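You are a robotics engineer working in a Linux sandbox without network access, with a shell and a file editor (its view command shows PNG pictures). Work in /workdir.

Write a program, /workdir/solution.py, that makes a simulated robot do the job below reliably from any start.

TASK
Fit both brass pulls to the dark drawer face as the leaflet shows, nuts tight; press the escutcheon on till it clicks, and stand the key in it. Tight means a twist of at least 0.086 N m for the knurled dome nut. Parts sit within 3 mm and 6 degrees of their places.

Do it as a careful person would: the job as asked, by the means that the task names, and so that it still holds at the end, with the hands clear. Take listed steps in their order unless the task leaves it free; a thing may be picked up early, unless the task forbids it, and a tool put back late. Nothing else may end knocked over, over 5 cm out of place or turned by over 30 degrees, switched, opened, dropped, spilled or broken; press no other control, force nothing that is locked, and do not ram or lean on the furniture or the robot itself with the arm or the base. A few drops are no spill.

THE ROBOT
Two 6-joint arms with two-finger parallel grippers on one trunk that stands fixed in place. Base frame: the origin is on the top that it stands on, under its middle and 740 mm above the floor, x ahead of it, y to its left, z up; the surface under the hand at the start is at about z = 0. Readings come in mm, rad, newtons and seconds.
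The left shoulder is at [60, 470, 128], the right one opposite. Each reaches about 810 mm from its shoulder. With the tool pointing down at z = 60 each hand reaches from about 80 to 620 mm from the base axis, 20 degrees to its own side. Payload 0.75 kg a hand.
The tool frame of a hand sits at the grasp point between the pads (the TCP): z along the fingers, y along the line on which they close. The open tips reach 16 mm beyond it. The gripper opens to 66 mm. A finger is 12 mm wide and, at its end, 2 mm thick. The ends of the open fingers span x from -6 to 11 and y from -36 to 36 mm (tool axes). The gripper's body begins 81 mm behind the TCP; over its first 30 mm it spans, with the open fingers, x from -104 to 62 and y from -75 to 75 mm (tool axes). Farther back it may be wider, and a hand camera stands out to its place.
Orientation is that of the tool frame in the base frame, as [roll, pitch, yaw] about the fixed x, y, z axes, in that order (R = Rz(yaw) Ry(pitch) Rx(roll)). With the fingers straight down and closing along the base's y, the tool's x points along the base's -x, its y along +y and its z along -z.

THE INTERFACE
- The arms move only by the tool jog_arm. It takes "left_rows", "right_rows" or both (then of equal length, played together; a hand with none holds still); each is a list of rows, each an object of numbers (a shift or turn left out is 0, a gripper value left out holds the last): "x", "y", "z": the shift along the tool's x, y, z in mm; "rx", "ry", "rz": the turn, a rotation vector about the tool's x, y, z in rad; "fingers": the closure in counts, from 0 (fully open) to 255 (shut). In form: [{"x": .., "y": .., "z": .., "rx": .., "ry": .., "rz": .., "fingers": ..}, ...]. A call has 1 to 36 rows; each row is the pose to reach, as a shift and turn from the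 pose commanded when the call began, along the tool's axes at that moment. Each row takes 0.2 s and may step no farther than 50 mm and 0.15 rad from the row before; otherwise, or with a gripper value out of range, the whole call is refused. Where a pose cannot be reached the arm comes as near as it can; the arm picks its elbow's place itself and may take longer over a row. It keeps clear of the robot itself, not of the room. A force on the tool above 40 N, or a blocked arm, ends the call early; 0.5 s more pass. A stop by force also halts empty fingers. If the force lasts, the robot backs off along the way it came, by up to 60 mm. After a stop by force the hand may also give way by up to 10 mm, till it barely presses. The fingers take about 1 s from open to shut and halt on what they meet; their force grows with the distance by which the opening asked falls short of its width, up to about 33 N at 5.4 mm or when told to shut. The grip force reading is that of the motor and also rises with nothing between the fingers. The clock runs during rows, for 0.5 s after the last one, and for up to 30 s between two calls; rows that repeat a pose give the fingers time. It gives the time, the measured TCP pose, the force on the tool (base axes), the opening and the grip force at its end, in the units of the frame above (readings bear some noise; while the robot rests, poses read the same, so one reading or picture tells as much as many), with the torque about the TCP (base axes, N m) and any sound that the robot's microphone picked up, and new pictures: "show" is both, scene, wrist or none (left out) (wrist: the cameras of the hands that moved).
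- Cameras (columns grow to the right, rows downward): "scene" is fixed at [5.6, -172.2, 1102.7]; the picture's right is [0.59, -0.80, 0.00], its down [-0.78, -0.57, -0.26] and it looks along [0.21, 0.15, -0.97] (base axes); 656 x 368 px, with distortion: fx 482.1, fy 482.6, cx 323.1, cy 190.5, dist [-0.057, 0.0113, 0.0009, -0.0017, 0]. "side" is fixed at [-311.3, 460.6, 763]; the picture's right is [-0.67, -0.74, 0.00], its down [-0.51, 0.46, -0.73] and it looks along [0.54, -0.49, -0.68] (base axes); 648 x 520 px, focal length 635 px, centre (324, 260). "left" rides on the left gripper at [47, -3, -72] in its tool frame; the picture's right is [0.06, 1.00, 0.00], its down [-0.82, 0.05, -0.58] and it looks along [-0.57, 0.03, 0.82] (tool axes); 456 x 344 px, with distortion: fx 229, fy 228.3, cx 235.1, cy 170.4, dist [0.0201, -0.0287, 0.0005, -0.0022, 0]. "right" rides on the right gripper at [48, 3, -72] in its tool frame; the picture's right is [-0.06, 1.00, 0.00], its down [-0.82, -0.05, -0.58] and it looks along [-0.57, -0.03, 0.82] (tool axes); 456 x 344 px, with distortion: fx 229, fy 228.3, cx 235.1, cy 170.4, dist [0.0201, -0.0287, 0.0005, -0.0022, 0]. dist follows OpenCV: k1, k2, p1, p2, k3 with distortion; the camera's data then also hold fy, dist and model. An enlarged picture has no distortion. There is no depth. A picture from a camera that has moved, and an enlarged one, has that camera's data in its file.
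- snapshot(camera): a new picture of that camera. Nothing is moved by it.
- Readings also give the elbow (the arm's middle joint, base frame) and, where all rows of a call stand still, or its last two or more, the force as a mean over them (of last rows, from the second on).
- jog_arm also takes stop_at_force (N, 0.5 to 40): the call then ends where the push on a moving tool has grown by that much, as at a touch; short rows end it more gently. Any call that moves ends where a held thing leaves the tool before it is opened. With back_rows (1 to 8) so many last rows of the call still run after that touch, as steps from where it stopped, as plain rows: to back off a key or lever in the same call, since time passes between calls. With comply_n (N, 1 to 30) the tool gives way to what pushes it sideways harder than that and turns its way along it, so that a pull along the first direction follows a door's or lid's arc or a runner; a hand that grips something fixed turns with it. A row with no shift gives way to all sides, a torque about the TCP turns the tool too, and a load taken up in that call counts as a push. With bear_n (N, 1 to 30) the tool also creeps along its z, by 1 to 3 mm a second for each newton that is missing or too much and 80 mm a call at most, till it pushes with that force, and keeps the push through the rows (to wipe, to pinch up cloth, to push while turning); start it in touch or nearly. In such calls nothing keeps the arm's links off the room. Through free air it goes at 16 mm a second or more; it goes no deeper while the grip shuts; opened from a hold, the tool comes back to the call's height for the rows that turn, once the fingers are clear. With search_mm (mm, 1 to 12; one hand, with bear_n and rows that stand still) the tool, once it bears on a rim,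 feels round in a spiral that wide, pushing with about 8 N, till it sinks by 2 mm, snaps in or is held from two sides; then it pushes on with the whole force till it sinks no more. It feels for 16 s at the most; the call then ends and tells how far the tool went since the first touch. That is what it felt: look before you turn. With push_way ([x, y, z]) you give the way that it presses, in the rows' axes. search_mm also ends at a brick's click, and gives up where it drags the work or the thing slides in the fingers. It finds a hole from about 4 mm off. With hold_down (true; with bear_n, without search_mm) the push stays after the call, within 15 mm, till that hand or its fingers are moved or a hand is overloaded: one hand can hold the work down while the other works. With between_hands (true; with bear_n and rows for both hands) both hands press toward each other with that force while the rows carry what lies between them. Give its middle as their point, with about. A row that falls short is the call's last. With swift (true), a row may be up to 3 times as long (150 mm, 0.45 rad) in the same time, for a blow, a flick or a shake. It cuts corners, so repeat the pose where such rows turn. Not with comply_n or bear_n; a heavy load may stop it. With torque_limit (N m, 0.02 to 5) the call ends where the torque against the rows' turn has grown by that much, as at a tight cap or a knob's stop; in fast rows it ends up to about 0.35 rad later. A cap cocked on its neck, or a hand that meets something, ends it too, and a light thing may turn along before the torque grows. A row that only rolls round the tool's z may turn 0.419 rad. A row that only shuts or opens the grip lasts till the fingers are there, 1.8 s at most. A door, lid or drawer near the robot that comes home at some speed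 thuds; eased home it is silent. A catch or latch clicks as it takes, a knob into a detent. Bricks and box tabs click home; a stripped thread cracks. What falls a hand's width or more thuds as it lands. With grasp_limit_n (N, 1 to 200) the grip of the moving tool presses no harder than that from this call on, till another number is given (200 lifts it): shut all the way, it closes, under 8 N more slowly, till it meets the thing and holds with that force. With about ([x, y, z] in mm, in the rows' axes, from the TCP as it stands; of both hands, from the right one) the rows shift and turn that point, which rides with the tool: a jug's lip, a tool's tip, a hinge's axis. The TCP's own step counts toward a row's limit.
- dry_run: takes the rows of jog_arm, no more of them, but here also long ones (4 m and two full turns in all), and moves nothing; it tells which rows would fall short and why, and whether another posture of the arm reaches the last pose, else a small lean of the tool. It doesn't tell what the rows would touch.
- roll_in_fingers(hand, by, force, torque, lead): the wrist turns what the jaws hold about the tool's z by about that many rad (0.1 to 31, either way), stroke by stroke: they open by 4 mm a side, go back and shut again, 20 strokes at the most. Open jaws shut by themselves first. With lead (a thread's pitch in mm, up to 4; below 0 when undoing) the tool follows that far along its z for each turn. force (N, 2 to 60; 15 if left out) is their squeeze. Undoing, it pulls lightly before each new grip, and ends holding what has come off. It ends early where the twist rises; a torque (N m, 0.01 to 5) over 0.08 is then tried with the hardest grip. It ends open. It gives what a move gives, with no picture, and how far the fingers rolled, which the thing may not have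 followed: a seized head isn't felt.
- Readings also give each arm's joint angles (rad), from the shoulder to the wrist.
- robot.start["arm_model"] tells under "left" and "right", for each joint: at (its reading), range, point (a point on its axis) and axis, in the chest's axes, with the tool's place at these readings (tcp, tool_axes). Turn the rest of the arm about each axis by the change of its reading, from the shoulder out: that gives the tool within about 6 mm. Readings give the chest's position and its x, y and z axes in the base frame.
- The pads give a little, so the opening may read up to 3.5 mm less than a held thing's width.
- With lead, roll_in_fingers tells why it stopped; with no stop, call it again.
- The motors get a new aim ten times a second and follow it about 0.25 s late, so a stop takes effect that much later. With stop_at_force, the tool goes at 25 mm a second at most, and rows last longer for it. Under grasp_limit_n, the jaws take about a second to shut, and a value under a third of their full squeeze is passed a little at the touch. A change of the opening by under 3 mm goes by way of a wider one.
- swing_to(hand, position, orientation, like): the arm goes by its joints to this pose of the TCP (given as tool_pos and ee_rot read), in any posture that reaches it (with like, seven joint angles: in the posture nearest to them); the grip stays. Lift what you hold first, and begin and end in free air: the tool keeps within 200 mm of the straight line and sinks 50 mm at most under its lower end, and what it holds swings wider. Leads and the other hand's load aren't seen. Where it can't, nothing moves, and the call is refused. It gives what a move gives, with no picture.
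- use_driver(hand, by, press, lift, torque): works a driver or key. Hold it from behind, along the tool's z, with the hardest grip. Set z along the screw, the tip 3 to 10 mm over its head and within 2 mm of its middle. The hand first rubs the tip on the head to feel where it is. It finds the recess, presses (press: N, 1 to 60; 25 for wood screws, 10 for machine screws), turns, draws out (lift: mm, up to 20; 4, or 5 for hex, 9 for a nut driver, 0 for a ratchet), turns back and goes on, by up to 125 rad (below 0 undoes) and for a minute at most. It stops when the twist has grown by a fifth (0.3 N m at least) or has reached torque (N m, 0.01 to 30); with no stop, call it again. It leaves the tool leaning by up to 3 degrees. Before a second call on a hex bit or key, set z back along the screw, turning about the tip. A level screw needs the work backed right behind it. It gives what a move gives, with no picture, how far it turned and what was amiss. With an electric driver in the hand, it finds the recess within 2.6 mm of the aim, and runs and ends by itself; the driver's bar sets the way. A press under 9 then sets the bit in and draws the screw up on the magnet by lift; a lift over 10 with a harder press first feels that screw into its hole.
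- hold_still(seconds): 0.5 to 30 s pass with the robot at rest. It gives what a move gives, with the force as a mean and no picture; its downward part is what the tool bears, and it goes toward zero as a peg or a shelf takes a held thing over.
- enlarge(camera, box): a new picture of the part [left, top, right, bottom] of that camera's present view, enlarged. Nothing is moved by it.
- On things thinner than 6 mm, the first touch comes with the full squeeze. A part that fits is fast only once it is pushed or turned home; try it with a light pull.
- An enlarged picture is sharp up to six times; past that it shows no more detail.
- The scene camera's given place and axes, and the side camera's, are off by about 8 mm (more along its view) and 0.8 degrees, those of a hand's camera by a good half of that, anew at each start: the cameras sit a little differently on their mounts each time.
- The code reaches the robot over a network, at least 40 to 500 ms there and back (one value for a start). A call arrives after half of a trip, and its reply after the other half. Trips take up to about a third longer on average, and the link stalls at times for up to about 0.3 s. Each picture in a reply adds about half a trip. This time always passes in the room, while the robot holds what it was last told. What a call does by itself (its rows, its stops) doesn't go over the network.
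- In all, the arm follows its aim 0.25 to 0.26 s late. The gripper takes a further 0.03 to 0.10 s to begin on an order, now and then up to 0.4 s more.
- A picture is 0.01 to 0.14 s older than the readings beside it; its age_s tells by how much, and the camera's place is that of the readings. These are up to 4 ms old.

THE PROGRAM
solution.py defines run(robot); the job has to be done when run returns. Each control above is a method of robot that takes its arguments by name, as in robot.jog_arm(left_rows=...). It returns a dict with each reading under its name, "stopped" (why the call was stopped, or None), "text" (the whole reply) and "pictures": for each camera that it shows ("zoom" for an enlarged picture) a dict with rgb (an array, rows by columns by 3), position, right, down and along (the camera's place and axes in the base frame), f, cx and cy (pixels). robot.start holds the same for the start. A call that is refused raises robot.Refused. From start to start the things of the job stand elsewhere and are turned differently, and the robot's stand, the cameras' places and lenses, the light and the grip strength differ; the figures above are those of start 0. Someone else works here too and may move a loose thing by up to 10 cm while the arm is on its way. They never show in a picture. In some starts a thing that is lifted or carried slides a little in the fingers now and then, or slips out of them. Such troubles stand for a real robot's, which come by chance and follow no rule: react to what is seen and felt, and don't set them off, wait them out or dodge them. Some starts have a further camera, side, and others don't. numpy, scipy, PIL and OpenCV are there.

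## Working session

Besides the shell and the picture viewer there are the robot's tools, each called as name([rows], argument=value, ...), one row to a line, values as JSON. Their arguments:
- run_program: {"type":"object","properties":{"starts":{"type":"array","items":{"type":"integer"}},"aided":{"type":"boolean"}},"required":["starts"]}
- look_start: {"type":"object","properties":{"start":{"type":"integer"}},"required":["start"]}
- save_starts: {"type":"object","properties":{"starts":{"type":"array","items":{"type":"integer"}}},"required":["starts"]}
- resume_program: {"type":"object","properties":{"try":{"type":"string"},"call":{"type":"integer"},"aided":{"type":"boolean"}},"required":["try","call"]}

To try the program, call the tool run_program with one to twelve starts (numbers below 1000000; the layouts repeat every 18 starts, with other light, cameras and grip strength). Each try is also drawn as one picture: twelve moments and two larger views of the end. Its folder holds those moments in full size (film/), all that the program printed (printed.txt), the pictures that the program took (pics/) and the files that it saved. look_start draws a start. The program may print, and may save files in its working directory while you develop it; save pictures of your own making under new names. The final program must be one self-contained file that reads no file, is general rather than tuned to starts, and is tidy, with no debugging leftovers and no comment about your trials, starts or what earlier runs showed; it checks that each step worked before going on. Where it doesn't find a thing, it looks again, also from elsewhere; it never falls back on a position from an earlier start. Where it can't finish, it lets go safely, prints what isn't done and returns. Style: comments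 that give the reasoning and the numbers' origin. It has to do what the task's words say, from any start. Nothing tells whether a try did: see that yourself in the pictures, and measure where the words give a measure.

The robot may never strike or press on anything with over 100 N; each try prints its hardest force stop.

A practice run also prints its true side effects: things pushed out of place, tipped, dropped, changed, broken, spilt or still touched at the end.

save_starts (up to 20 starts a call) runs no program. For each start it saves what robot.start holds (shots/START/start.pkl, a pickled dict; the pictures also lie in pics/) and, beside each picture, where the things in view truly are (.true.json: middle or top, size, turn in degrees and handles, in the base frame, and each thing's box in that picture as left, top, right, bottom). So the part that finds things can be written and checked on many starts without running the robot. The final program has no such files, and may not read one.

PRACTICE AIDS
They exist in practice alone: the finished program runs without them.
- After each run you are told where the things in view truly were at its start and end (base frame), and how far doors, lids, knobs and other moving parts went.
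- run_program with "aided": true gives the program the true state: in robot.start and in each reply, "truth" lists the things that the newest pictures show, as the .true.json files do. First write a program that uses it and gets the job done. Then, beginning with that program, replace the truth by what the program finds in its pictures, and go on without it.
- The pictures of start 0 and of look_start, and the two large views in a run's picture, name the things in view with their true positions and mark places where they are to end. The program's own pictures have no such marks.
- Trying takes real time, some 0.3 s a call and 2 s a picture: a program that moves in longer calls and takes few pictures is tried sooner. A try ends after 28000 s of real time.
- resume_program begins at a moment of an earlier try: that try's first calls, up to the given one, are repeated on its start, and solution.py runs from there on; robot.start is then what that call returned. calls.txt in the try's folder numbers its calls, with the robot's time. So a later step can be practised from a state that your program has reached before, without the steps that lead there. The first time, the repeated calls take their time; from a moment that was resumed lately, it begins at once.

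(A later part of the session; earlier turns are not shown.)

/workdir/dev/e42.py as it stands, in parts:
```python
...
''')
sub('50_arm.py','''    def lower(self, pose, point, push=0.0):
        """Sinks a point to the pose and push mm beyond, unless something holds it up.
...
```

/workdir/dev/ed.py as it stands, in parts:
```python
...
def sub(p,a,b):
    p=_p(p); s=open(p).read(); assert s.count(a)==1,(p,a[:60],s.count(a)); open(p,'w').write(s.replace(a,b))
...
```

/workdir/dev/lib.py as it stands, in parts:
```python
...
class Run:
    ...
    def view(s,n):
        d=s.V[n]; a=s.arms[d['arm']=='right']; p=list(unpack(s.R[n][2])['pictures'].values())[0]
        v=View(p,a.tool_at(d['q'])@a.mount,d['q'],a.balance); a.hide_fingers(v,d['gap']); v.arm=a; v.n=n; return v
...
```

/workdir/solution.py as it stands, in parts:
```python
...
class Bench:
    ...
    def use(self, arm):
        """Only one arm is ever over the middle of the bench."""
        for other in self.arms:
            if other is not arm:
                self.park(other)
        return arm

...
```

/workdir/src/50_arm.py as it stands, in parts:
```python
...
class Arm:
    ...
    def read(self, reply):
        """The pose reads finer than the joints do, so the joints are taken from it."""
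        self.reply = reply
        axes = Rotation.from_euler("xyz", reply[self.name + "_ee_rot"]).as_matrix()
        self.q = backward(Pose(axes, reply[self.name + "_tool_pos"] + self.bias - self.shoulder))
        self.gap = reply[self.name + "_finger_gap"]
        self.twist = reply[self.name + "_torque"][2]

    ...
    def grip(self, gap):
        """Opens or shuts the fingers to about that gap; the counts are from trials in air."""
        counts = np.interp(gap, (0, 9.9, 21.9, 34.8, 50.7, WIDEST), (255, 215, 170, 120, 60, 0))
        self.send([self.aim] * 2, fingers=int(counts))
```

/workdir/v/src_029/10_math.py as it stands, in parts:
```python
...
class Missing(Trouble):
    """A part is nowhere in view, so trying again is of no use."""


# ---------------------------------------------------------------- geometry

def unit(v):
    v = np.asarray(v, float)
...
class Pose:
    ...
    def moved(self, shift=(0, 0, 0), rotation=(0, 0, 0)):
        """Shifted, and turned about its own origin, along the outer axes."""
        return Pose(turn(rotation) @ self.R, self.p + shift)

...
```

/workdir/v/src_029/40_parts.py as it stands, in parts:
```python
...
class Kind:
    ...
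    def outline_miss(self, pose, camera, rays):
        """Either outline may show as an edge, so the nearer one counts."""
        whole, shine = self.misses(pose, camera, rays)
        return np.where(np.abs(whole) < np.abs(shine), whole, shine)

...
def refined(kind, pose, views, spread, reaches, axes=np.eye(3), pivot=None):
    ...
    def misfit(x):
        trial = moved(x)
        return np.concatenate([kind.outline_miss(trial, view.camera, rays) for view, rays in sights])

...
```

```bash
cd /workdir && sed -n 1,250p src/90_fitting.py
```

```text
# ---------------------------------------------------------------- fitting

KEY_DEPTH = 18.0         # of the keyhole
# Each kind's seats in the drawer face's axes, in the leaflet's order. The bail's wire
# lies on the plate, the collar's neck stands on the plate, and the nut on the collar.
SEATS = {PLATE: [(-105, 4, 0), (105, 4, 0)], BAIL: [(-105, 4, 4), (105, 4, 4)],
         COLLAR: STUDS + 2 * UP, NUT: STUDS + 14.5 * UP,
         ESCUTCHEON: [KEYHOLE], KEY: [KEYHOLE - KEY_DEPTH * UP]}
# Where to aim next when a part stands on its stud, along the tool's x and y. The holes
# leave about a millimetre, and one picture tells the tool's x less well than its y.
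NUDGES = [(0, 0), (0, 0), (1, 0), (-1, 0), (0, 1), (0, -1),
          (0, 0), (1, 1), (-1, -1), (1, -1), (-1, 1), (2, 0), (-2, 0)]
# The twist to give a nut, in N m: the task's 0.086, and twice the reading's scatter of 0.03.
TIGHT = 0.15
ROLLED_OFF = "left the tool"        # the robot's words for a stop at which the pads have lost their hold


class Fitter(Bench):
    """Carries the parts to the drawer face and fits them."""

    def __init__(self, robot):
        super().__init__(robot)
        self.seats = {}         # by kind, those that are still to be filled
        self.carried = None     # (arm, kind, the part's pose in the tool frame)
        self.taken_at = None    # the tool's pose when it last took a part
        self.begun = None       # (arm, seat, the tool's pose there) while a part may be on its seat
        self.lost = False       # whether a part has gone to some unknown place

    def has_clicked(self):
        """Whether the escutcheon is fast. It snaps as its catch takes, and pops if that lets go."""
        return [sound for sound in self.sounds if sound in ("snap", "pop")][-1:] == ["snap"]

    # -- carrying

    def carry(self, arm, kind, held):
        self.carried = arm, kind, held
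        arm.load = held(thinned(kind.shape.cloud, 40))

    def let_go(self, arm, gap):
        self.carried, arm.load = None, np.zeros((0, 3))
        arm.relax()
        arm.grip(gap)

    def rise(self, arm):
        self.room.go(arm, self.room.perch(arm, arm.tool.raised(30)))

    def hover(self, arm, tool, gap):
        self.use(arm).grip(gap)
        self.room.go(arm, self.room.perch(arm, tool.raised(35)), rest=0)
        arm.anchor()

    def descend(self, arm, tool, point, push=0.0):
        """Brings the open fingers down to a pose; gives the height at which they stop short."""
        arm.move(arm.poised(tool, point, PAUSE), step=15, rest=3)
        arm.settle(tool, point, PAUSE, within=1.0)
        push = min(push, 9 * arm.give(point))       # pressed much harder, the pads stick on the ground
        short = arm.lower(tool, point, push)
        if push and short < -0.8 * push:            # the ground is lower than it was taken to be
            return arm.lower(tool, point, 2 * push)
        # Without a push, the shoulder's friction alone may hold it 2 or 3 mm up.
        return arm.lower(tool, point, 1.5) if short > 1.8 and not push else short

    def pick(self, arm, thing, tool):
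        """Takes a part with the planned grip."""
        kind, hold = thing.kind, HOLDS[thing.kind]
        planned, pose, thing.pose = tool.inverse() @ thing.pose, thing.pose, None
        failures = sum(length(other.p - tool.p) < kind.size for other in self.room.spurned)
        self.room.spurned.append(tool)      # unless it turns out well
        opening = opening_for(kind, planned)
        self.hover(arm, tool, opening)
        if arm.tool.inverse()(thing.place)[0] > 30:     # from so high, a tipped hand's camera looks past it
            arm.move(tool.raised(35))
        # A last look, in the very posture of the grip and with the hand that takes it.
        view = self.look(arm, thing.place, thing.size + 40)
        pose = refined(kind, pose, [view], [4, 4, 0.7, 0.01, 0.01, 0.05], [5, 3, 1.5, 0.8])
        if agreement(kind, pose, [view]) < 0.55:
            self.room.spurned.pop()
            raise Trouble(f"the {kind.name} is not where it was seen")
        # From above, the key's bow may have hidden the slot for its bit; from here it does not.
        if kind is KEY and oriented(KEY, pose, [view, *thing.views]) is not pose:
            thing.pose, thing.views = pose @ ABOUT_FACE, [view, *thing.views]
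            self.room.spurned.pop()
            raise Trouble("the key's bit points the other way")
        tool = pose @ planned.inverse()
        if kind is BAIL:    # the shoulder's arc slants, and is to be centred where it passes the wire, 4 mm up
            tool = tool @ Pose(p=-Y_AXIS * tool.inverse()(arm.poised(tool, hold.point, 4).p)[1])
        # Where the part lies on the ground, the fingertips are to press on that: enough to
        # stay on it, if the hand leans and its lower finger rises in closing its 6.5 mm.
        push = (2 + 6.5 * abs(tool.R[2, 1])) * (sunk(kind, pose, tool) > -1.5)
        short = self.descend(arm, tool, hold.point, push)
        if short > hold.spare and failures < 3:
            raise Trouble(f"the fingers land on something beside the {kind.name}")
        self.taken_at = arm.tool
        held = arm.tool.inverse() @ pose
        held.p[1] = planned.p[1]        # the pads centre it
        arm.grip(0)
        if not hold.holds(arm.gap):
            gap = arm.gap
            self.let_go(arm, opening)
            raise Trouble(f"the fingers shut to {gap} mm, which is not a {kind.name}")
        self.things.remove(thing)
        self.refurnish()
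        self.carry(arm, kind, held)
        arm.move(arm.tool.raised(20), step=8, rest=0)
        self.check_grip(arm, kind)
        self.room.spurned.pop()

    def check_grip(self, arm, kind):
        if not HOLDS[kind].holds(arm.gap):
            raise Trouble(f"the {kind.name} has slipped in the fingers")

    def put(self, tool):
        """Sets the carried part down on the bench; gives it as a loose thing."""
        arm, kind, held = self.carried
        hold = HOLDS[kind]
        self.room.go(arm, tool.raised(16), rest=0)
        self.check_grip(arm, kind)
        arm.move(tool.raised(7), step=5)
        arm.lower(tool, hold.point, 4)
        planned = tool @ held
        lying = fallen(kind, planned) or planned
        thing = Thing.known(kind, lying.moved((arm.tool(held.p) - planned.p) * (1, 1, 0)))
        if not is_square(held):
            thing.pose = None           # it may roll or fall otherwise
        self.things.append(thing)
        self.refurnish()
        self.let_go(arm, hold.opening)
        self.rise(arm)
        return thing

    def slide(self, thing):
        """Draws a part to where it can be taken, pressing on it with about 4 N."""
        pose, thing.pose = thing.pose, None
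        arm, tool, shift = sliding_plan(self.room, self.arms, thing.kind, pose)
        self.hover(arm, tool, ASTRIDE)
        self.descend(arm, tool, PADS_MIDDLE, 4)
        pressing = arm.tool.raised(-4)
        arm.move(pressing, pressing.moved(shift), step=4)
        thing.place = thing.place + 0.7 * shift     # it slips a little under the fingertips
        self.rise(arm)

    def showing(self, arm, kind, held, seat):
        """A pose near the seat at which the held part stands out from what lies below it."""
        there = seating(arm, kind, held, seat)
        if kind is KEY:     # against the bare wood in front of the escutcheon
            there = there.raised(KEY_DEPTH + 25)
            eye, middle = there(arm.mount.p), (there @ held)(KEY.middle)
            behind = eye + (middle - eye) * (eye[2] - FACE_HEIGHT) / (eye[2] - middle[2])
            return there.moved(self.face((DICE.uniform(-10, 10), -30, 0)) - behind)
        brass = np.concatenate([thinned(self.fixed_brass(), 1500)] + [thing.points[::4] for thing in self.things])
        options = []
        for shift in np.r_[[(0, 0)], ring(0, 0, 40, 8), ring(0, 0, 80, 8)]:
            pose = self.room.perch(arm, there.moved((*shift, 35)))
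            camera = pose @ arm.mount
            miss = miss_of(kind.shape, pose @ held, camera, unit((brass - camera.p) @ camera.R))
            options.append((np.sum(np.abs(miss) < 7) / 5 + length(shift) / 40 + 30 * (not arm.reaches(pose)), pose))
        return min(options, key=lambda option: option[0])[1]

    def measure_held(self, arm, kind, held, seat):
        """How the part now sits in the fingers, as its pose in the tool frame."""
        self.room.go(arm, self.showing(arm, kind, held, seat))
        self.check_grip(arm, kind)
        view = self.look(arm, (arm.tool @ held)(kind.middle), 1.3 * kind.size + 10, kind.metal)
        score, pose = in_hand(kind, arm.tool @ held, view, arm.tool.R, HOLDS[kind].tips)
        before, held = held, arm.tool.inverse() @ pose
        # A collar that has rolled between the pads has the outline of one 5 mm nearer the palm.
        if score < 0.6 or (kind is COLLAR and before.p[2] - held.p[2] > 4):
            raise Trouble(f"the {kind.name} has shifted in the fingers")
        self.carry(arm, kind, held)
        if before.R[:, 1] @ held.R[:, 1] < 0 and self.room.squeeze(arm, seating(arm, kind, held, seat), 30) == np.inf:
            self.stand_key_back()
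            raise Trouble("the key's bit points the other way")
        return held

    def stand_key_back(self):
        """Returns the carried key to its block."""
        arm, _, held = self.carried
        self.room.go(arm, self.taken_at.raised(35))
        arm.settle(self.taken_at.raised(20), held.p, 4)
        arm.lower(self.taken_at, held.p)
        self.let_go(arm, HOLDS[KEY].release)
        self.begun, self.lost = None, True
        arm.move(arm.tool.raised(50))

    # -- putting on

    def thread(self, seat):
        """Starts the carried part on its studs or pins, or in its hole; gives the tool's pose when seated."""
        arm, kind, held = self.carried
        for nudge in NUDGES:
            afresh = nudge == (0, 0) or kind is KEY
            if afresh:
                held = self.measure_held(arm, kind, held, seat)
            tool = seating(arm, kind, held, seat)
            tool = tool.moved(tool.R @ (*nudge, 0) * (1, 1, 0))
            entry = tool.raised(HOLDS[kind].entry)
            if afresh:
                self.room.go(arm, arm.poised(entry, held.p, 10), rest=0)
            self.begun = arm, seat, tool
            arm.settle(entry, held.p, 4)
            self.check_grip(arm, kind)
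            if self.goes_on(arm, kind, held, entry):
                return tool
            arm.sink(arm.over(entry, held.p) - 5.5, held.p)
        raise Trouble(f"the {kind.name} does not go on")

    def goes_on(self, arm, kind, held, entry):
        """Lowers the part past its entry, and tells whether it went.

        The command goes 7 mm below the first touch. If the part stands on something,
        that makes a push of only some newtons, and the tool reads 1 to 3 mm lower."""
        arm.sink(arm.over(entry, held.p) + 7, held.p)
        if kind is NUT:
            return self.catches_thread(arm, held)
        if kind is BAIL:            # it has only 4 mm to go; the picture will tell
            return True
        if kind is ESCUTCHEON:      # fingertips that reach below it land before it does
            way = min(3.5, lowest_tip(entry, 0) - FACE_HEIGHT - 0.7)
            return self.has_clicked() or arm.over(entry, held.p) < -way
        if arm.over(entry, held.p) > -3.5:
            return False
        arm.sink(5, held.p, further=True)
        return arm.over(entry, held.p) < -7.5

    def mount(self, seat):
        """Puts the carried part on its seat and lets go of it there."""
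        arm, kind, _ = self.carried
        tool, held = self.thread(seat), self.carried[2]
        # Once the escutcheon has clicked, pushing on by its rim would only lever it off again.
        if kind is not NUT and not (kind is ESCUTCHEON and self.has_clicked()):
            # Fingertips that reach below the part land first, and it drops the rest of the way.
            tool = tool.raised(max(FACE_HEIGHT - lowest_tip(tool, 0), 0))
            self.begun = arm, seat, tool
            if HOLDS[kind].entry > 10:
                arm.move(tool.raised(3), step=5, rest=0)
            if arm.lower(tool, held.p, 6) > 4.5:
                raise Trouble(f"the {kind.name} sticks above its seat")
        self.let_go(arm, HOLDS[kind].release)

    def secure(self, kind, anew=False):
        """Makes sure of the part that was left on its seat, and makes it fast if it takes that.

        With anew, trouble has come between, and the hand first has to go back there."""
        arm, seat, tool = self.begun
        hold = HOLDS[kind]
        if anew:
            self.hover(arm, tool, hold.release)
            if kind in (COLLAR, NUT, KEY):
```

```bash
cd /workdir && sed -n 251,500p src/90_fitting.py
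```

```text
                self.descend(arm, tool.raised(3 * (kind is NUT)), hold.point)
        if kind is NUT:
            there = self.screws_tight(arm, seat, anew)
        elif kind in (COLLAR, KEY):
            there = self.is_felt(arm, kind)
        else:
            there = self.is_seen(arm, kind, seat)
        self.begun, self.lost = None, not there
        if not there:
            raise Trouble(f"the {kind.name} is not on its seat")
        self.seats[kind].remove(seat)
        self.fitted.append((kind, seat))
        if kind is KEY:
            self.room.fixed = np.maximum(self.room.fixed, self.room.disc(seat.p, 16, seat(UP * KEY.size)[2]))
            self.refurnish()
        self.rise(arm)

    def is_felt(self, arm, kind):
        """Metal on metal shows no outline, so the fingers feel whether it stayed when let go."""
        arm.grip(0)
        gap = arm.gap
        self.let_go(arm, HOLDS[kind].release)
        return HOLDS[kind].holds(gap)

    def is_seen(self, arm, kind, seat):
        """Whether a flat part shows on its seat, to within 2.5 mm and 5 degrees."""
        self.rise(arm)
        arm.grip(WIDEST)
        view = self.look(arm, seat(kind.middle), kind.size + 30)
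        pose = refined(kind, seat, [view], [3, 3, 0.1, 0.005, 0.005, 0.1], [4, 2, 1])
        return (agreement(kind, pose, [view]) > 0.55 and length(pose.p - seat.p) < 2.5
                and abs(wrap(pose.yaw - seat.yaw)) < np.radians(5))

    def press_home(self):
        """Presses the escutcheon with both fingertips till it clicks.

        17 mm apart, they come down between its pins and to either side of the key."""
        point = HOLDS[ESCUTCHEON].point
        tools = [placed(hand_axes(self.face.yaw + yaw, 0), point, self.face(KEYHOLE + 1.6 * UP))
                 for yaw in (-np.pi / 2, np.pi / 2)]
        arm, tool = min(product(self.arms, tools), key=lambda way: self.room.squeeze(*way, 40))
        self.hover(arm, tool, 17)
        self.descend(arm, tool, point)
        # The arm gives about 1 mm to the newton, so these are some 8 to 22 N.
        for depth in (8, 16, 22):
            if not self.has_clicked():
                arm.sink(depth, point, further=True)
        arm.relax()
        self.rise(arm)

    # -- the nuts

    def catches_thread(self, arm, held):
        """Gives the nut on its stud one stroke, and tries it with a light pull."""
        arm.roll(NUT_SWING - arm.q[5])
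        height = arm.tool(held.p)[2]
        arm.sink(-6, held.p)
        if arm.tool(held.p)[2] - height < 2.5:
            return True
        arm.sink(-8, held.p)
        arm.roll(-NUT_SWING - arm.q[5])
        return False

    def screws_tight(self, arm, seat, warily):
        """Runs a nut down its stud and tightens it; tells whether it was there to the end.

        It sinks 4.5 mm in six turns. With the fingertips 3 mm above its seat, they have
        the knurl all the way and clear the collar. The strokes are quick till the twist
        first rises. A quick stroke ends late and swings back, so it is no proof: the nut
        is tight once it has withstood two slow strokes running, each with a fresh grip."""
        hold = HOLDS[NUT]
        heading = angle_about(UP, X_AXIS, seat.p - arm.shoulder)
        tool = placed(hand_axes(heading + NUT_SWING, 0), hold.point, seat.p + 3 * UP)
        withstood = 0
        for stroke in range(18):
            # Fingers that are off the nut's middle would brush it in turning back.
            astray = length((arm.tool(hold.point) - tool(hold.point))[:2]) > 3
            arm.sink(-15 if astray else -3, hold.point)
            arm.roll(-NUT_SWING - arm.q[5])
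            arm.frictions.append(abs(arm.twist))
            if astray:
                arm.anchor()
                self.descend(arm, tool, hold.point)
            arm.settle(tool, hold.point, 0.3, within=0.6 if warily else 1.0)
            arm.grip(0)
            there = hold.holds(arm.gap)
            if there and (warily or stroke > 7):
                withstood = withstood + 1 if self.withstands(arm) else 0
            elif there:
                warily = arm.roll(NUT_SWING - arm.q[5], 0.3, may_stop=("torque", ROLLED_OFF), torque_limit=0.08)
            self.let_go(arm, hold.release)
            if withstood == 2 or not there:
                return there
        raise Missing("a nut does not come tight")

    def withstands(self, arm):
        """Turns the nut on in small steps, for one stroke at most; tells whether it is tight.

        Past its seat the twist grows by 0.33 N m a radian. The pads hold 0.005 N m for each
        newton of their 21 to 33, so a weak grip gives way short of TIGHT, though beyond what
        the task asks: it slips at a steady twist, or rolls off round the nut."""
        twists = [0.0] * 4
        while arm.aim[5] < NUT_SWING - 0.2:
            if arm.roll(0.2, 0.1, may_stop=(ROLLED_OFF,)):
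                return max(twists[-3:]) > 0.05
            twists.append(arm.twist - np.median(arm.frictions))
            if twists[-1] > TIGHT or np.mean(twists[-4:]) > 0.08:
                return True
        return False

    # -- the whole job

    def prepare(self):
        self.learn()
        self.seats = {kind: [self.face.moved(self.face.R @ at) for at in places] for kind, places in SEATS.items()}

    def advance(self, kind):
        """Takes one such part a step on: to its seat, or else to a better place on the bench."""
        if self.begun:
            return self.secure(kind, anew=True)
        if self.lost:
            self.survey()
            self.lost = False
        seat = self.seats[kind][0] if self.carried else self.fetch(kind)
        if seat:
            self.mount(seat)
            self.secure(kind)

    def ways(self, thing, grips, most=None):
        """The ways to take a thing that the robot allows, the best first."""
        ways = ways_to_take(self.room, self.arms, thing, grips)
        if thing.kind is not KEY:       # which would be in its own way
            ways = [(cost + self.room.approach_squeeze(arm, tool, HOLDS[thing.kind].opening), arm, tool)
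                    for cost, arm, tool in ways]
        return [(cost, arm, tool) for cost, arm, tool in sorted(ways, key=lambda way: way[0])[:most]
                if cost < np.inf and arm.is_allowed(tool)]

    def fetch(self, kind):
        """Takes up a part and gives the seat that it is for; or only moves it, and gives None."""
        wanted = self.find(kind)
        # One that reaches over it would be thrown off, so that goes first.
        thing = next((other for other in self.things if other.pose and other.overhangs(wanted)), wanted)
        ways, seats = self.ways(thing, square_grips), self.seats[thing.kind]
        plan = thing.kind is kind and direct_plan(self.room, thing, ways, seats)
        if plan:
            _, arm, tool, seat = plan
            self.pick(arm, thing, tool)
            return seat
        if kind is KEY:     # which would not stand on the bench
            self.room.spurned, thing.pose = [], None
            raise Trouble("there is no way to take the key")
        ways = ways or self.ways(thing, tipped_grips) or self.ways(thing, cramped_grips, most=30)
        if ways:
            choices = [(cost, arm, tool.inverse() @ thing.pose) for cost, arm, tool in ways]
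            arm, index, place = resting_plan(self.room, self.arms, thing.kind, choices, seats)
            self.pick(arm, thing, ways[index][2])
            self.put(place).next = True
        else:
            self.room.spurned = []
            self.slide(thing)
        return None

    def free_hands(self):
        """After trouble: brings both hands into free air, and sets down what is carried.

        The key stays in the hand, since it would not stand on the bench."""
        if self.carried:
            arm, kind, held = self.carried
            hold = HOLDS[kind]
            threaded = (kind is NUT and self.begun and arm.q[5] > 1 - NUT_SWING
                        and arm.over(self.begun[2], held.p) < hold.entry)
            if threaded or not hold.holds(arm.gap):
                self.lost = not self.begun
                self.let_go(arm, hold.release)
            else:
                self.begun = None
        for arm in self.arms:
            if self.room.margins(arm, arm.q)[0] < 15:
                self.rise(arm)
            arm.anchor()
        if self.carried and self.carried[1] is not KEY:
            arm, kind, held = self.carried
            self.put(resting_plan(self.room, self.arms, kind, [(0, arm, held)], self.seats[kind])[2]).pose = None

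    def persist(self, step, done, rounds):
        """Repeats a step till it is done, freeing the hands after each trouble."""
        troubled = False
        for _ in range(rounds):
            try:
                if troubled:
                    self.free_hands()
                troubled = False
                step()
            except Missing:
                raise
            except Trouble as trouble:
                print(f"Trying again, as {trouble}.")
                troubled = True
            if done():
                return
        raise Missing("the same step has failed too often")

    def work(self):
        self.persist(self.prepare, lambda: self.seats, 3)
        for kind, seats in self.seats.items():
            self.persist(partial(self.advance, kind), lambda: not seats, 14 + 8 * len(seats))
            if kind in (ESCUTCHEON, KEY) and not self.has_clicked():
                self.persist(self.press_home, self.has_clicked, 4)

    def withdraw(self):
        """Leaves both hands empty and clear of the work. A key still held goes back in its block."""
        self.free_hands()
        if self.carried:
            self.stand_key_back()
        for arm in self.arms:
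            self.park(arm)


def run(robot):
    fitter = Fitter(robot)
    for stage in (fitter.work, fitter.withdraw):
        try:
            stage()
        except Trouble as trouble:
            print(f"Giving up, as {trouble}.")
    for kind, places in SEATS.items():
        left = len(fitter.seats.get(kind, places))
        if left:
            print(f"Not done: {kind.name}, {left} of {len(places)}.")
    if not fitter.has_clicked():
        print("Not done: the escutcheon has not clicked.")
```

```bash
cd /workdir && cp -r src v/src_030pre && python - <<'EOF'
import sys
sys.path.insert(0,'dev')
from ed import *
sub('50_arm.py','"""Opens or shuts the fingers to about that gap; the counts are from trials in air."""',
 '"""Opens or shuts the fingers to about that gap; the table is the empty gripper\'s gap readings."""')
sub('40_parts.py','''        trial = moved(x)
        return np.concatenate([kind.outline_miss(trial, view.camera, rays) for view, rays in sights])''',
'''        guess = moved(x)
        return np.concatenate([kind.outline_miss(guess, view.camera, rays) for view, rays in sights])''')
sub('10_math.py','''    """A part is nowhere in view, so trying again is of no use."""
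''','''    """A part is nowhere in view, so trying again is of no use."""


# A picture that shows nothing of use can also leave a fit without numbers to work on.
MISHAPS = Trouble, ValueError, IndexError, cv2.error
''')
sub('90_fitting.py','''            except Trouble as trouble:
                print(f"Trying again''','''            except MISHAPS as trouble:
                print(f"Trying again''')
sub('90_fitting.py','''        except Trouble as trouble:
            print(f"Giving up''','''        except MISHAPS as trouble:
            print(f"Giving up''')
EOF
python dev/build.py && awk 'length>120{print FILENAME": "FNR}' solution.py; grep -n -i -E "trial|start [0-9]|debug|earlier run|TODO" solution.py
python - <<'EOF'
import ast,re,collections
s=open('/workdir/solution.py').read()
t=ast.parse(s)
names=collections.Counter(re.findall(r'\w+',s))
for n in ast.walk(t):
    if isinstance(n,(ast.FunctionDef,ast.ClassDef)) and names[n.name]<2: print('unused def',n.name)
    if isinstance(n,ast.Name) and isinstance(n.ctx,ast.Store) and names[n.id]<2: print('unused name',n.id)
    if isinstance(n,ast.Attribute) and isinstance(n.ctx,ast.Store) and names[n.attr]<2: print('unused attr',n.attr)
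    if isinstance(n,ast.arg) and names[n.arg]<2: print('unused arg',n.arg)
EOF
cat dev/job.py | head -80
```

```text
2602 lines
unused def __matmul__
import io
def P3(p): return '%s y%.0f t%.0f'%(p.p.round(1),p.yaw*57.3,p.tilt*57.3)
class _P(pickle.Pickler):
    def persistent_id(s,o):
        if isinstance(o,type) and o.__name__ in('Pose','Arm','Thing','View') : return ('class',o.__name__)
        if isinstance(o,Kind): return ('kind',o.name)
        if isinstance(o,Rec): return ('robot',)
class _U(pickle.Unpickler):
    def persistent_load(s,i):
        return globals()[i[1]] if i[0]=='class' else {k.name:k for k in HOLDS}[i[1]] if i[0]=='kind' else REC[0]
def dumps(o):
    f=io.BytesIO(); _P(f,4).dump(o); return zlib.compress(f.getvalue())
def loads(b): return _U(io.BytesIO(zlib.decompress(b))).load()
def light(o,**k):
    o=copy.copy(o); o.__dict__.update(k); return o
def checkpoint(b,what):
    arms=[]
    for a in b.arms:
        w=View.__new__(View); w.__dict__={k:a.whole.__dict__[k] for k in('lens','dist','size','zoom','camera')}
        arms.append(light(a,whole=w,reply={k:v for k,v in a.reply.items() if k!='pictures'}))
    d={k:v for k,v in b.__dict__.items() if k not in('room','arms','things','carried','robot','begun')}
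    d.update(arms=arms,begun=b.begun and (b.arms.index(b.begun[0]),)+tuple(b.begun[1:]),things=[light(t,views=[]) for t in b.things],carried=b.carried and (b.arms.index(b.carried[0]),)+tuple(b.carried[1:]))
    keep('check',what=what,blob=dumps(d)); log('CHECK',what)
def keep_room(b): keep('room',blob=dumps({k:getattr(b.room,k) for k in('bare','board','leaflet','fixed','open','low','trays')}))
def restore(blob,room):
    b=Fitter.__new__(Fitter); b.__dict__.update(loads(blob)); b.room=Room(b.arms); b.room.__dict__.update(loads(room)); b.refurnish()
    if b.carried: b.carried=(b.arms[b.carried[0]],)+tuple(b.carried[1:])
    if b.begun: b.begun=(b.arms[b.begun[0]],)+tuple(b.begun[1:])
    return b
def state(b):
    return dict(face=(b.face.R,b.face.p),arms=[(a.offsets,(a.base.R,a.base.p),a.mount.R,a.mount.p,a.balance,a.bias,a.learned,a.given_mount.R) for a in b.arms])
def wrap_(owner,name,after=None,before=None):
    f=owner[name] if isinstance(owner,dict) else getattr(owner,name)
    def g(*a,**k):
        if before: before(*a,**k)
        r=f(*a,**k)
        if after: after(r,*a,**k)
        return r
    if isinstance(owner,dict): owner[name]=g
    else: setattr(owner,name,g)
def _seen(v,s,*a): v.n=REC[0].n; keep('view',arm=s.name,q=s.q,cam=(v.camera.R,v.camera.p),gap=s.gap,balance=s.balance,args=a)
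def F(a): return np.round(a.reply[a.name+'_contact_force']).astype(int)
def _agree(r,kind,pose,views):
    if sys._getframe(2).f_code.co_name!='rated':
        who=sys._getframe(2).f_code.co_name; keep('fit',who=who,kind=kind.name,R=pose.R,p=pose.p,views=[v.n for v in views],score=r); log('   fit',who,kind.name,P3(pose),'%.2f'%r)
def _ident(r,kinds,views,place,face):
    place=place.place
    log(' identify',[k.name[:3] for k in kinds],place.round(),'->','%.2f'%r[0],r[1] and r[1].name,r[2] and P3(r[2]))
    keep('fit',who='identify',kind=r[1] and r[1].name,R=r[2] and r[2].R,p=r[2].p if r[2] else place,views=[v.n for v in views],score=r[0])
def install():
    G=globals()
    wrap_(Arm,'look',_seen); wrap_(G,'agreement',_agree); wrap_(G,'identify',_ident)
    wrap_(Bench,'sighted',lambda r,b,v,t,w:(r or w==130) and log(' sighted' if w==130 else ' REST',t.place.round(),'%.0f'%t.size,'->',*['%d,%d/%d'%(*x.place[:2],x.size) for x in r]))
    wrap_(Bench,'take_stock',lambda r,b,v:log('stock',*['%s%d,%d/%d'%(t.metal[0],*t.place[:2],t.size) for t in b.things]))
    wrap_(Fitter,'advance',before=lambda b,k:checkpoint(b,k.name))
    wrap_(Fitter,'mount',before=lambda b,s:(checkpoint(b,'mount'),log(' MOUNT',b.carried[1].name,b.carried[0].name,s.p.round(1))))
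    wrap_(Fitter,'secure',after=lambda r,b,k,**kw:log('DONE',k.name,'t=%.0f'%max(a.reply['time_s'] for a in b.arms)))
    wrap_(Fitter,"ways",lambda r,b,t,g,**k:(len(r)<2 or g is not square_grips) and log('  ways',g.__name__,len(r),'best %.1f'%min([w[0] for w in r]+[99])))
    wrap_(Arm,'lower',lambda r,a,*x:log('   lower left %.1f'%r))
    wrap_(Fitter,'withstands',lambda r,b,a:log('  withstands',r,'fr %.3f'%np.median(a.frictions)))
    wrap_(Fitter,'press_home',before=lambda b:log(' PRESS'))
    wrap_(G,'shows_keyway',lambda r,p,v:log('  keyway',P3(p),len(v),'%.0f'%r))
    wrap_(Fitter,'pick',before=lambda b,a,t,tool:log(' PICK',t.kind.name,a.name,P3(t.pose),'tool t%.0f q5 %.1f'%(180-tool.tilt*57.3,a.solve(tool)[5])),after=lambda r,b,a,t,tool:log('  held',P3(b.carried[2]),'gap',a.gap,a.reply[a.name+'_gripper_force']))
    wrap_(Fitter,'put',before=lambda b,tool:log(' PUT',b.carried[1].name,b.carried[0].name,P3(tool@b.carried[2]),'tool t%.0f'%(180-tool.tilt*57.3)))
    wrap_(Fitter,'measure_held',lambda r,b,a,k,h,s:log('  in hand moved',(r.p-h.p).round(1),(turn_of(r.R@h.R.T)*57.3).round(1),'gap',a.gap))
    wrap_(Fitter,'free_hands',before=lambda b:checkpoint(b,'free_hands'))
    S={}
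    wrap_(Arm,'settle',before=lambda a,pose,pt,*x,**k:S.update(n=REC[0].n,goal=pose(pt),pt=pt),after=lambda r,a,pose,pt,*x,**k:log('   settle in %d'%(REC[0].n-S['n']),(a.tool(pt)-pose(pt)).round(1)))
    wrap_(Arm,'sink',lambda r,a,d,pt,*x,**k:log('   sink %.1f'%d,(a.tool(pt)-S['goal']).round(1) if np.allclose(S.get('pt',9),pt) else a.tool(pt).round(1),F(a)))
    wrap_(Arm,'roll',lambda r,a,ang,*x,**k:log('   roll %.2f q5 %.2f T %.2f'%(ang,a.q[5],a.twist),a.tool((0,0,TIPS)).round(1),'gap',a.gap,a.reply['stopped'] or ''))
    wrap_(Arm,'grip',lambda r,a,g:g==0 and log('   shut',a.gap))
    def _read(r,a,reply):
        if REC[0] and (reply.get('stopped') or 'heard' in reply['text']): log('   !!',[l[:260] for l in reply['text'].splitlines() if not l.startswith(('left','right','time','chest'))])
    wrap_(Arm,'read',_read)
    _init=Trouble.__init__
    def init(s,*a):
        _init(s,*a); log('TROUBLE',*a); S['t']=S.get('t',0)+1
        if S['t']>MOST: raise RuntimeError('too many troubles')
    Trouble.__init__=init
    wrap_(Bench,'learn',lambda r,b:(log('face',P3(b.face),'cpu %.0f'%time.process_time()),keep('state',**state(b)),keep_room(b)))
```

```bash
cd /workdir && cp -r src v/src_030 && cp solution.py v/solution_030.py && df -h /workdir | tail -1 && free -m
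```

```text
/dev/vda        252G  5.1G   77G   7% /
               total        used        free      shared  buff/cache   available
Mem:            3984         369        3627          13         225        3615
Swap:              0           0           0
```

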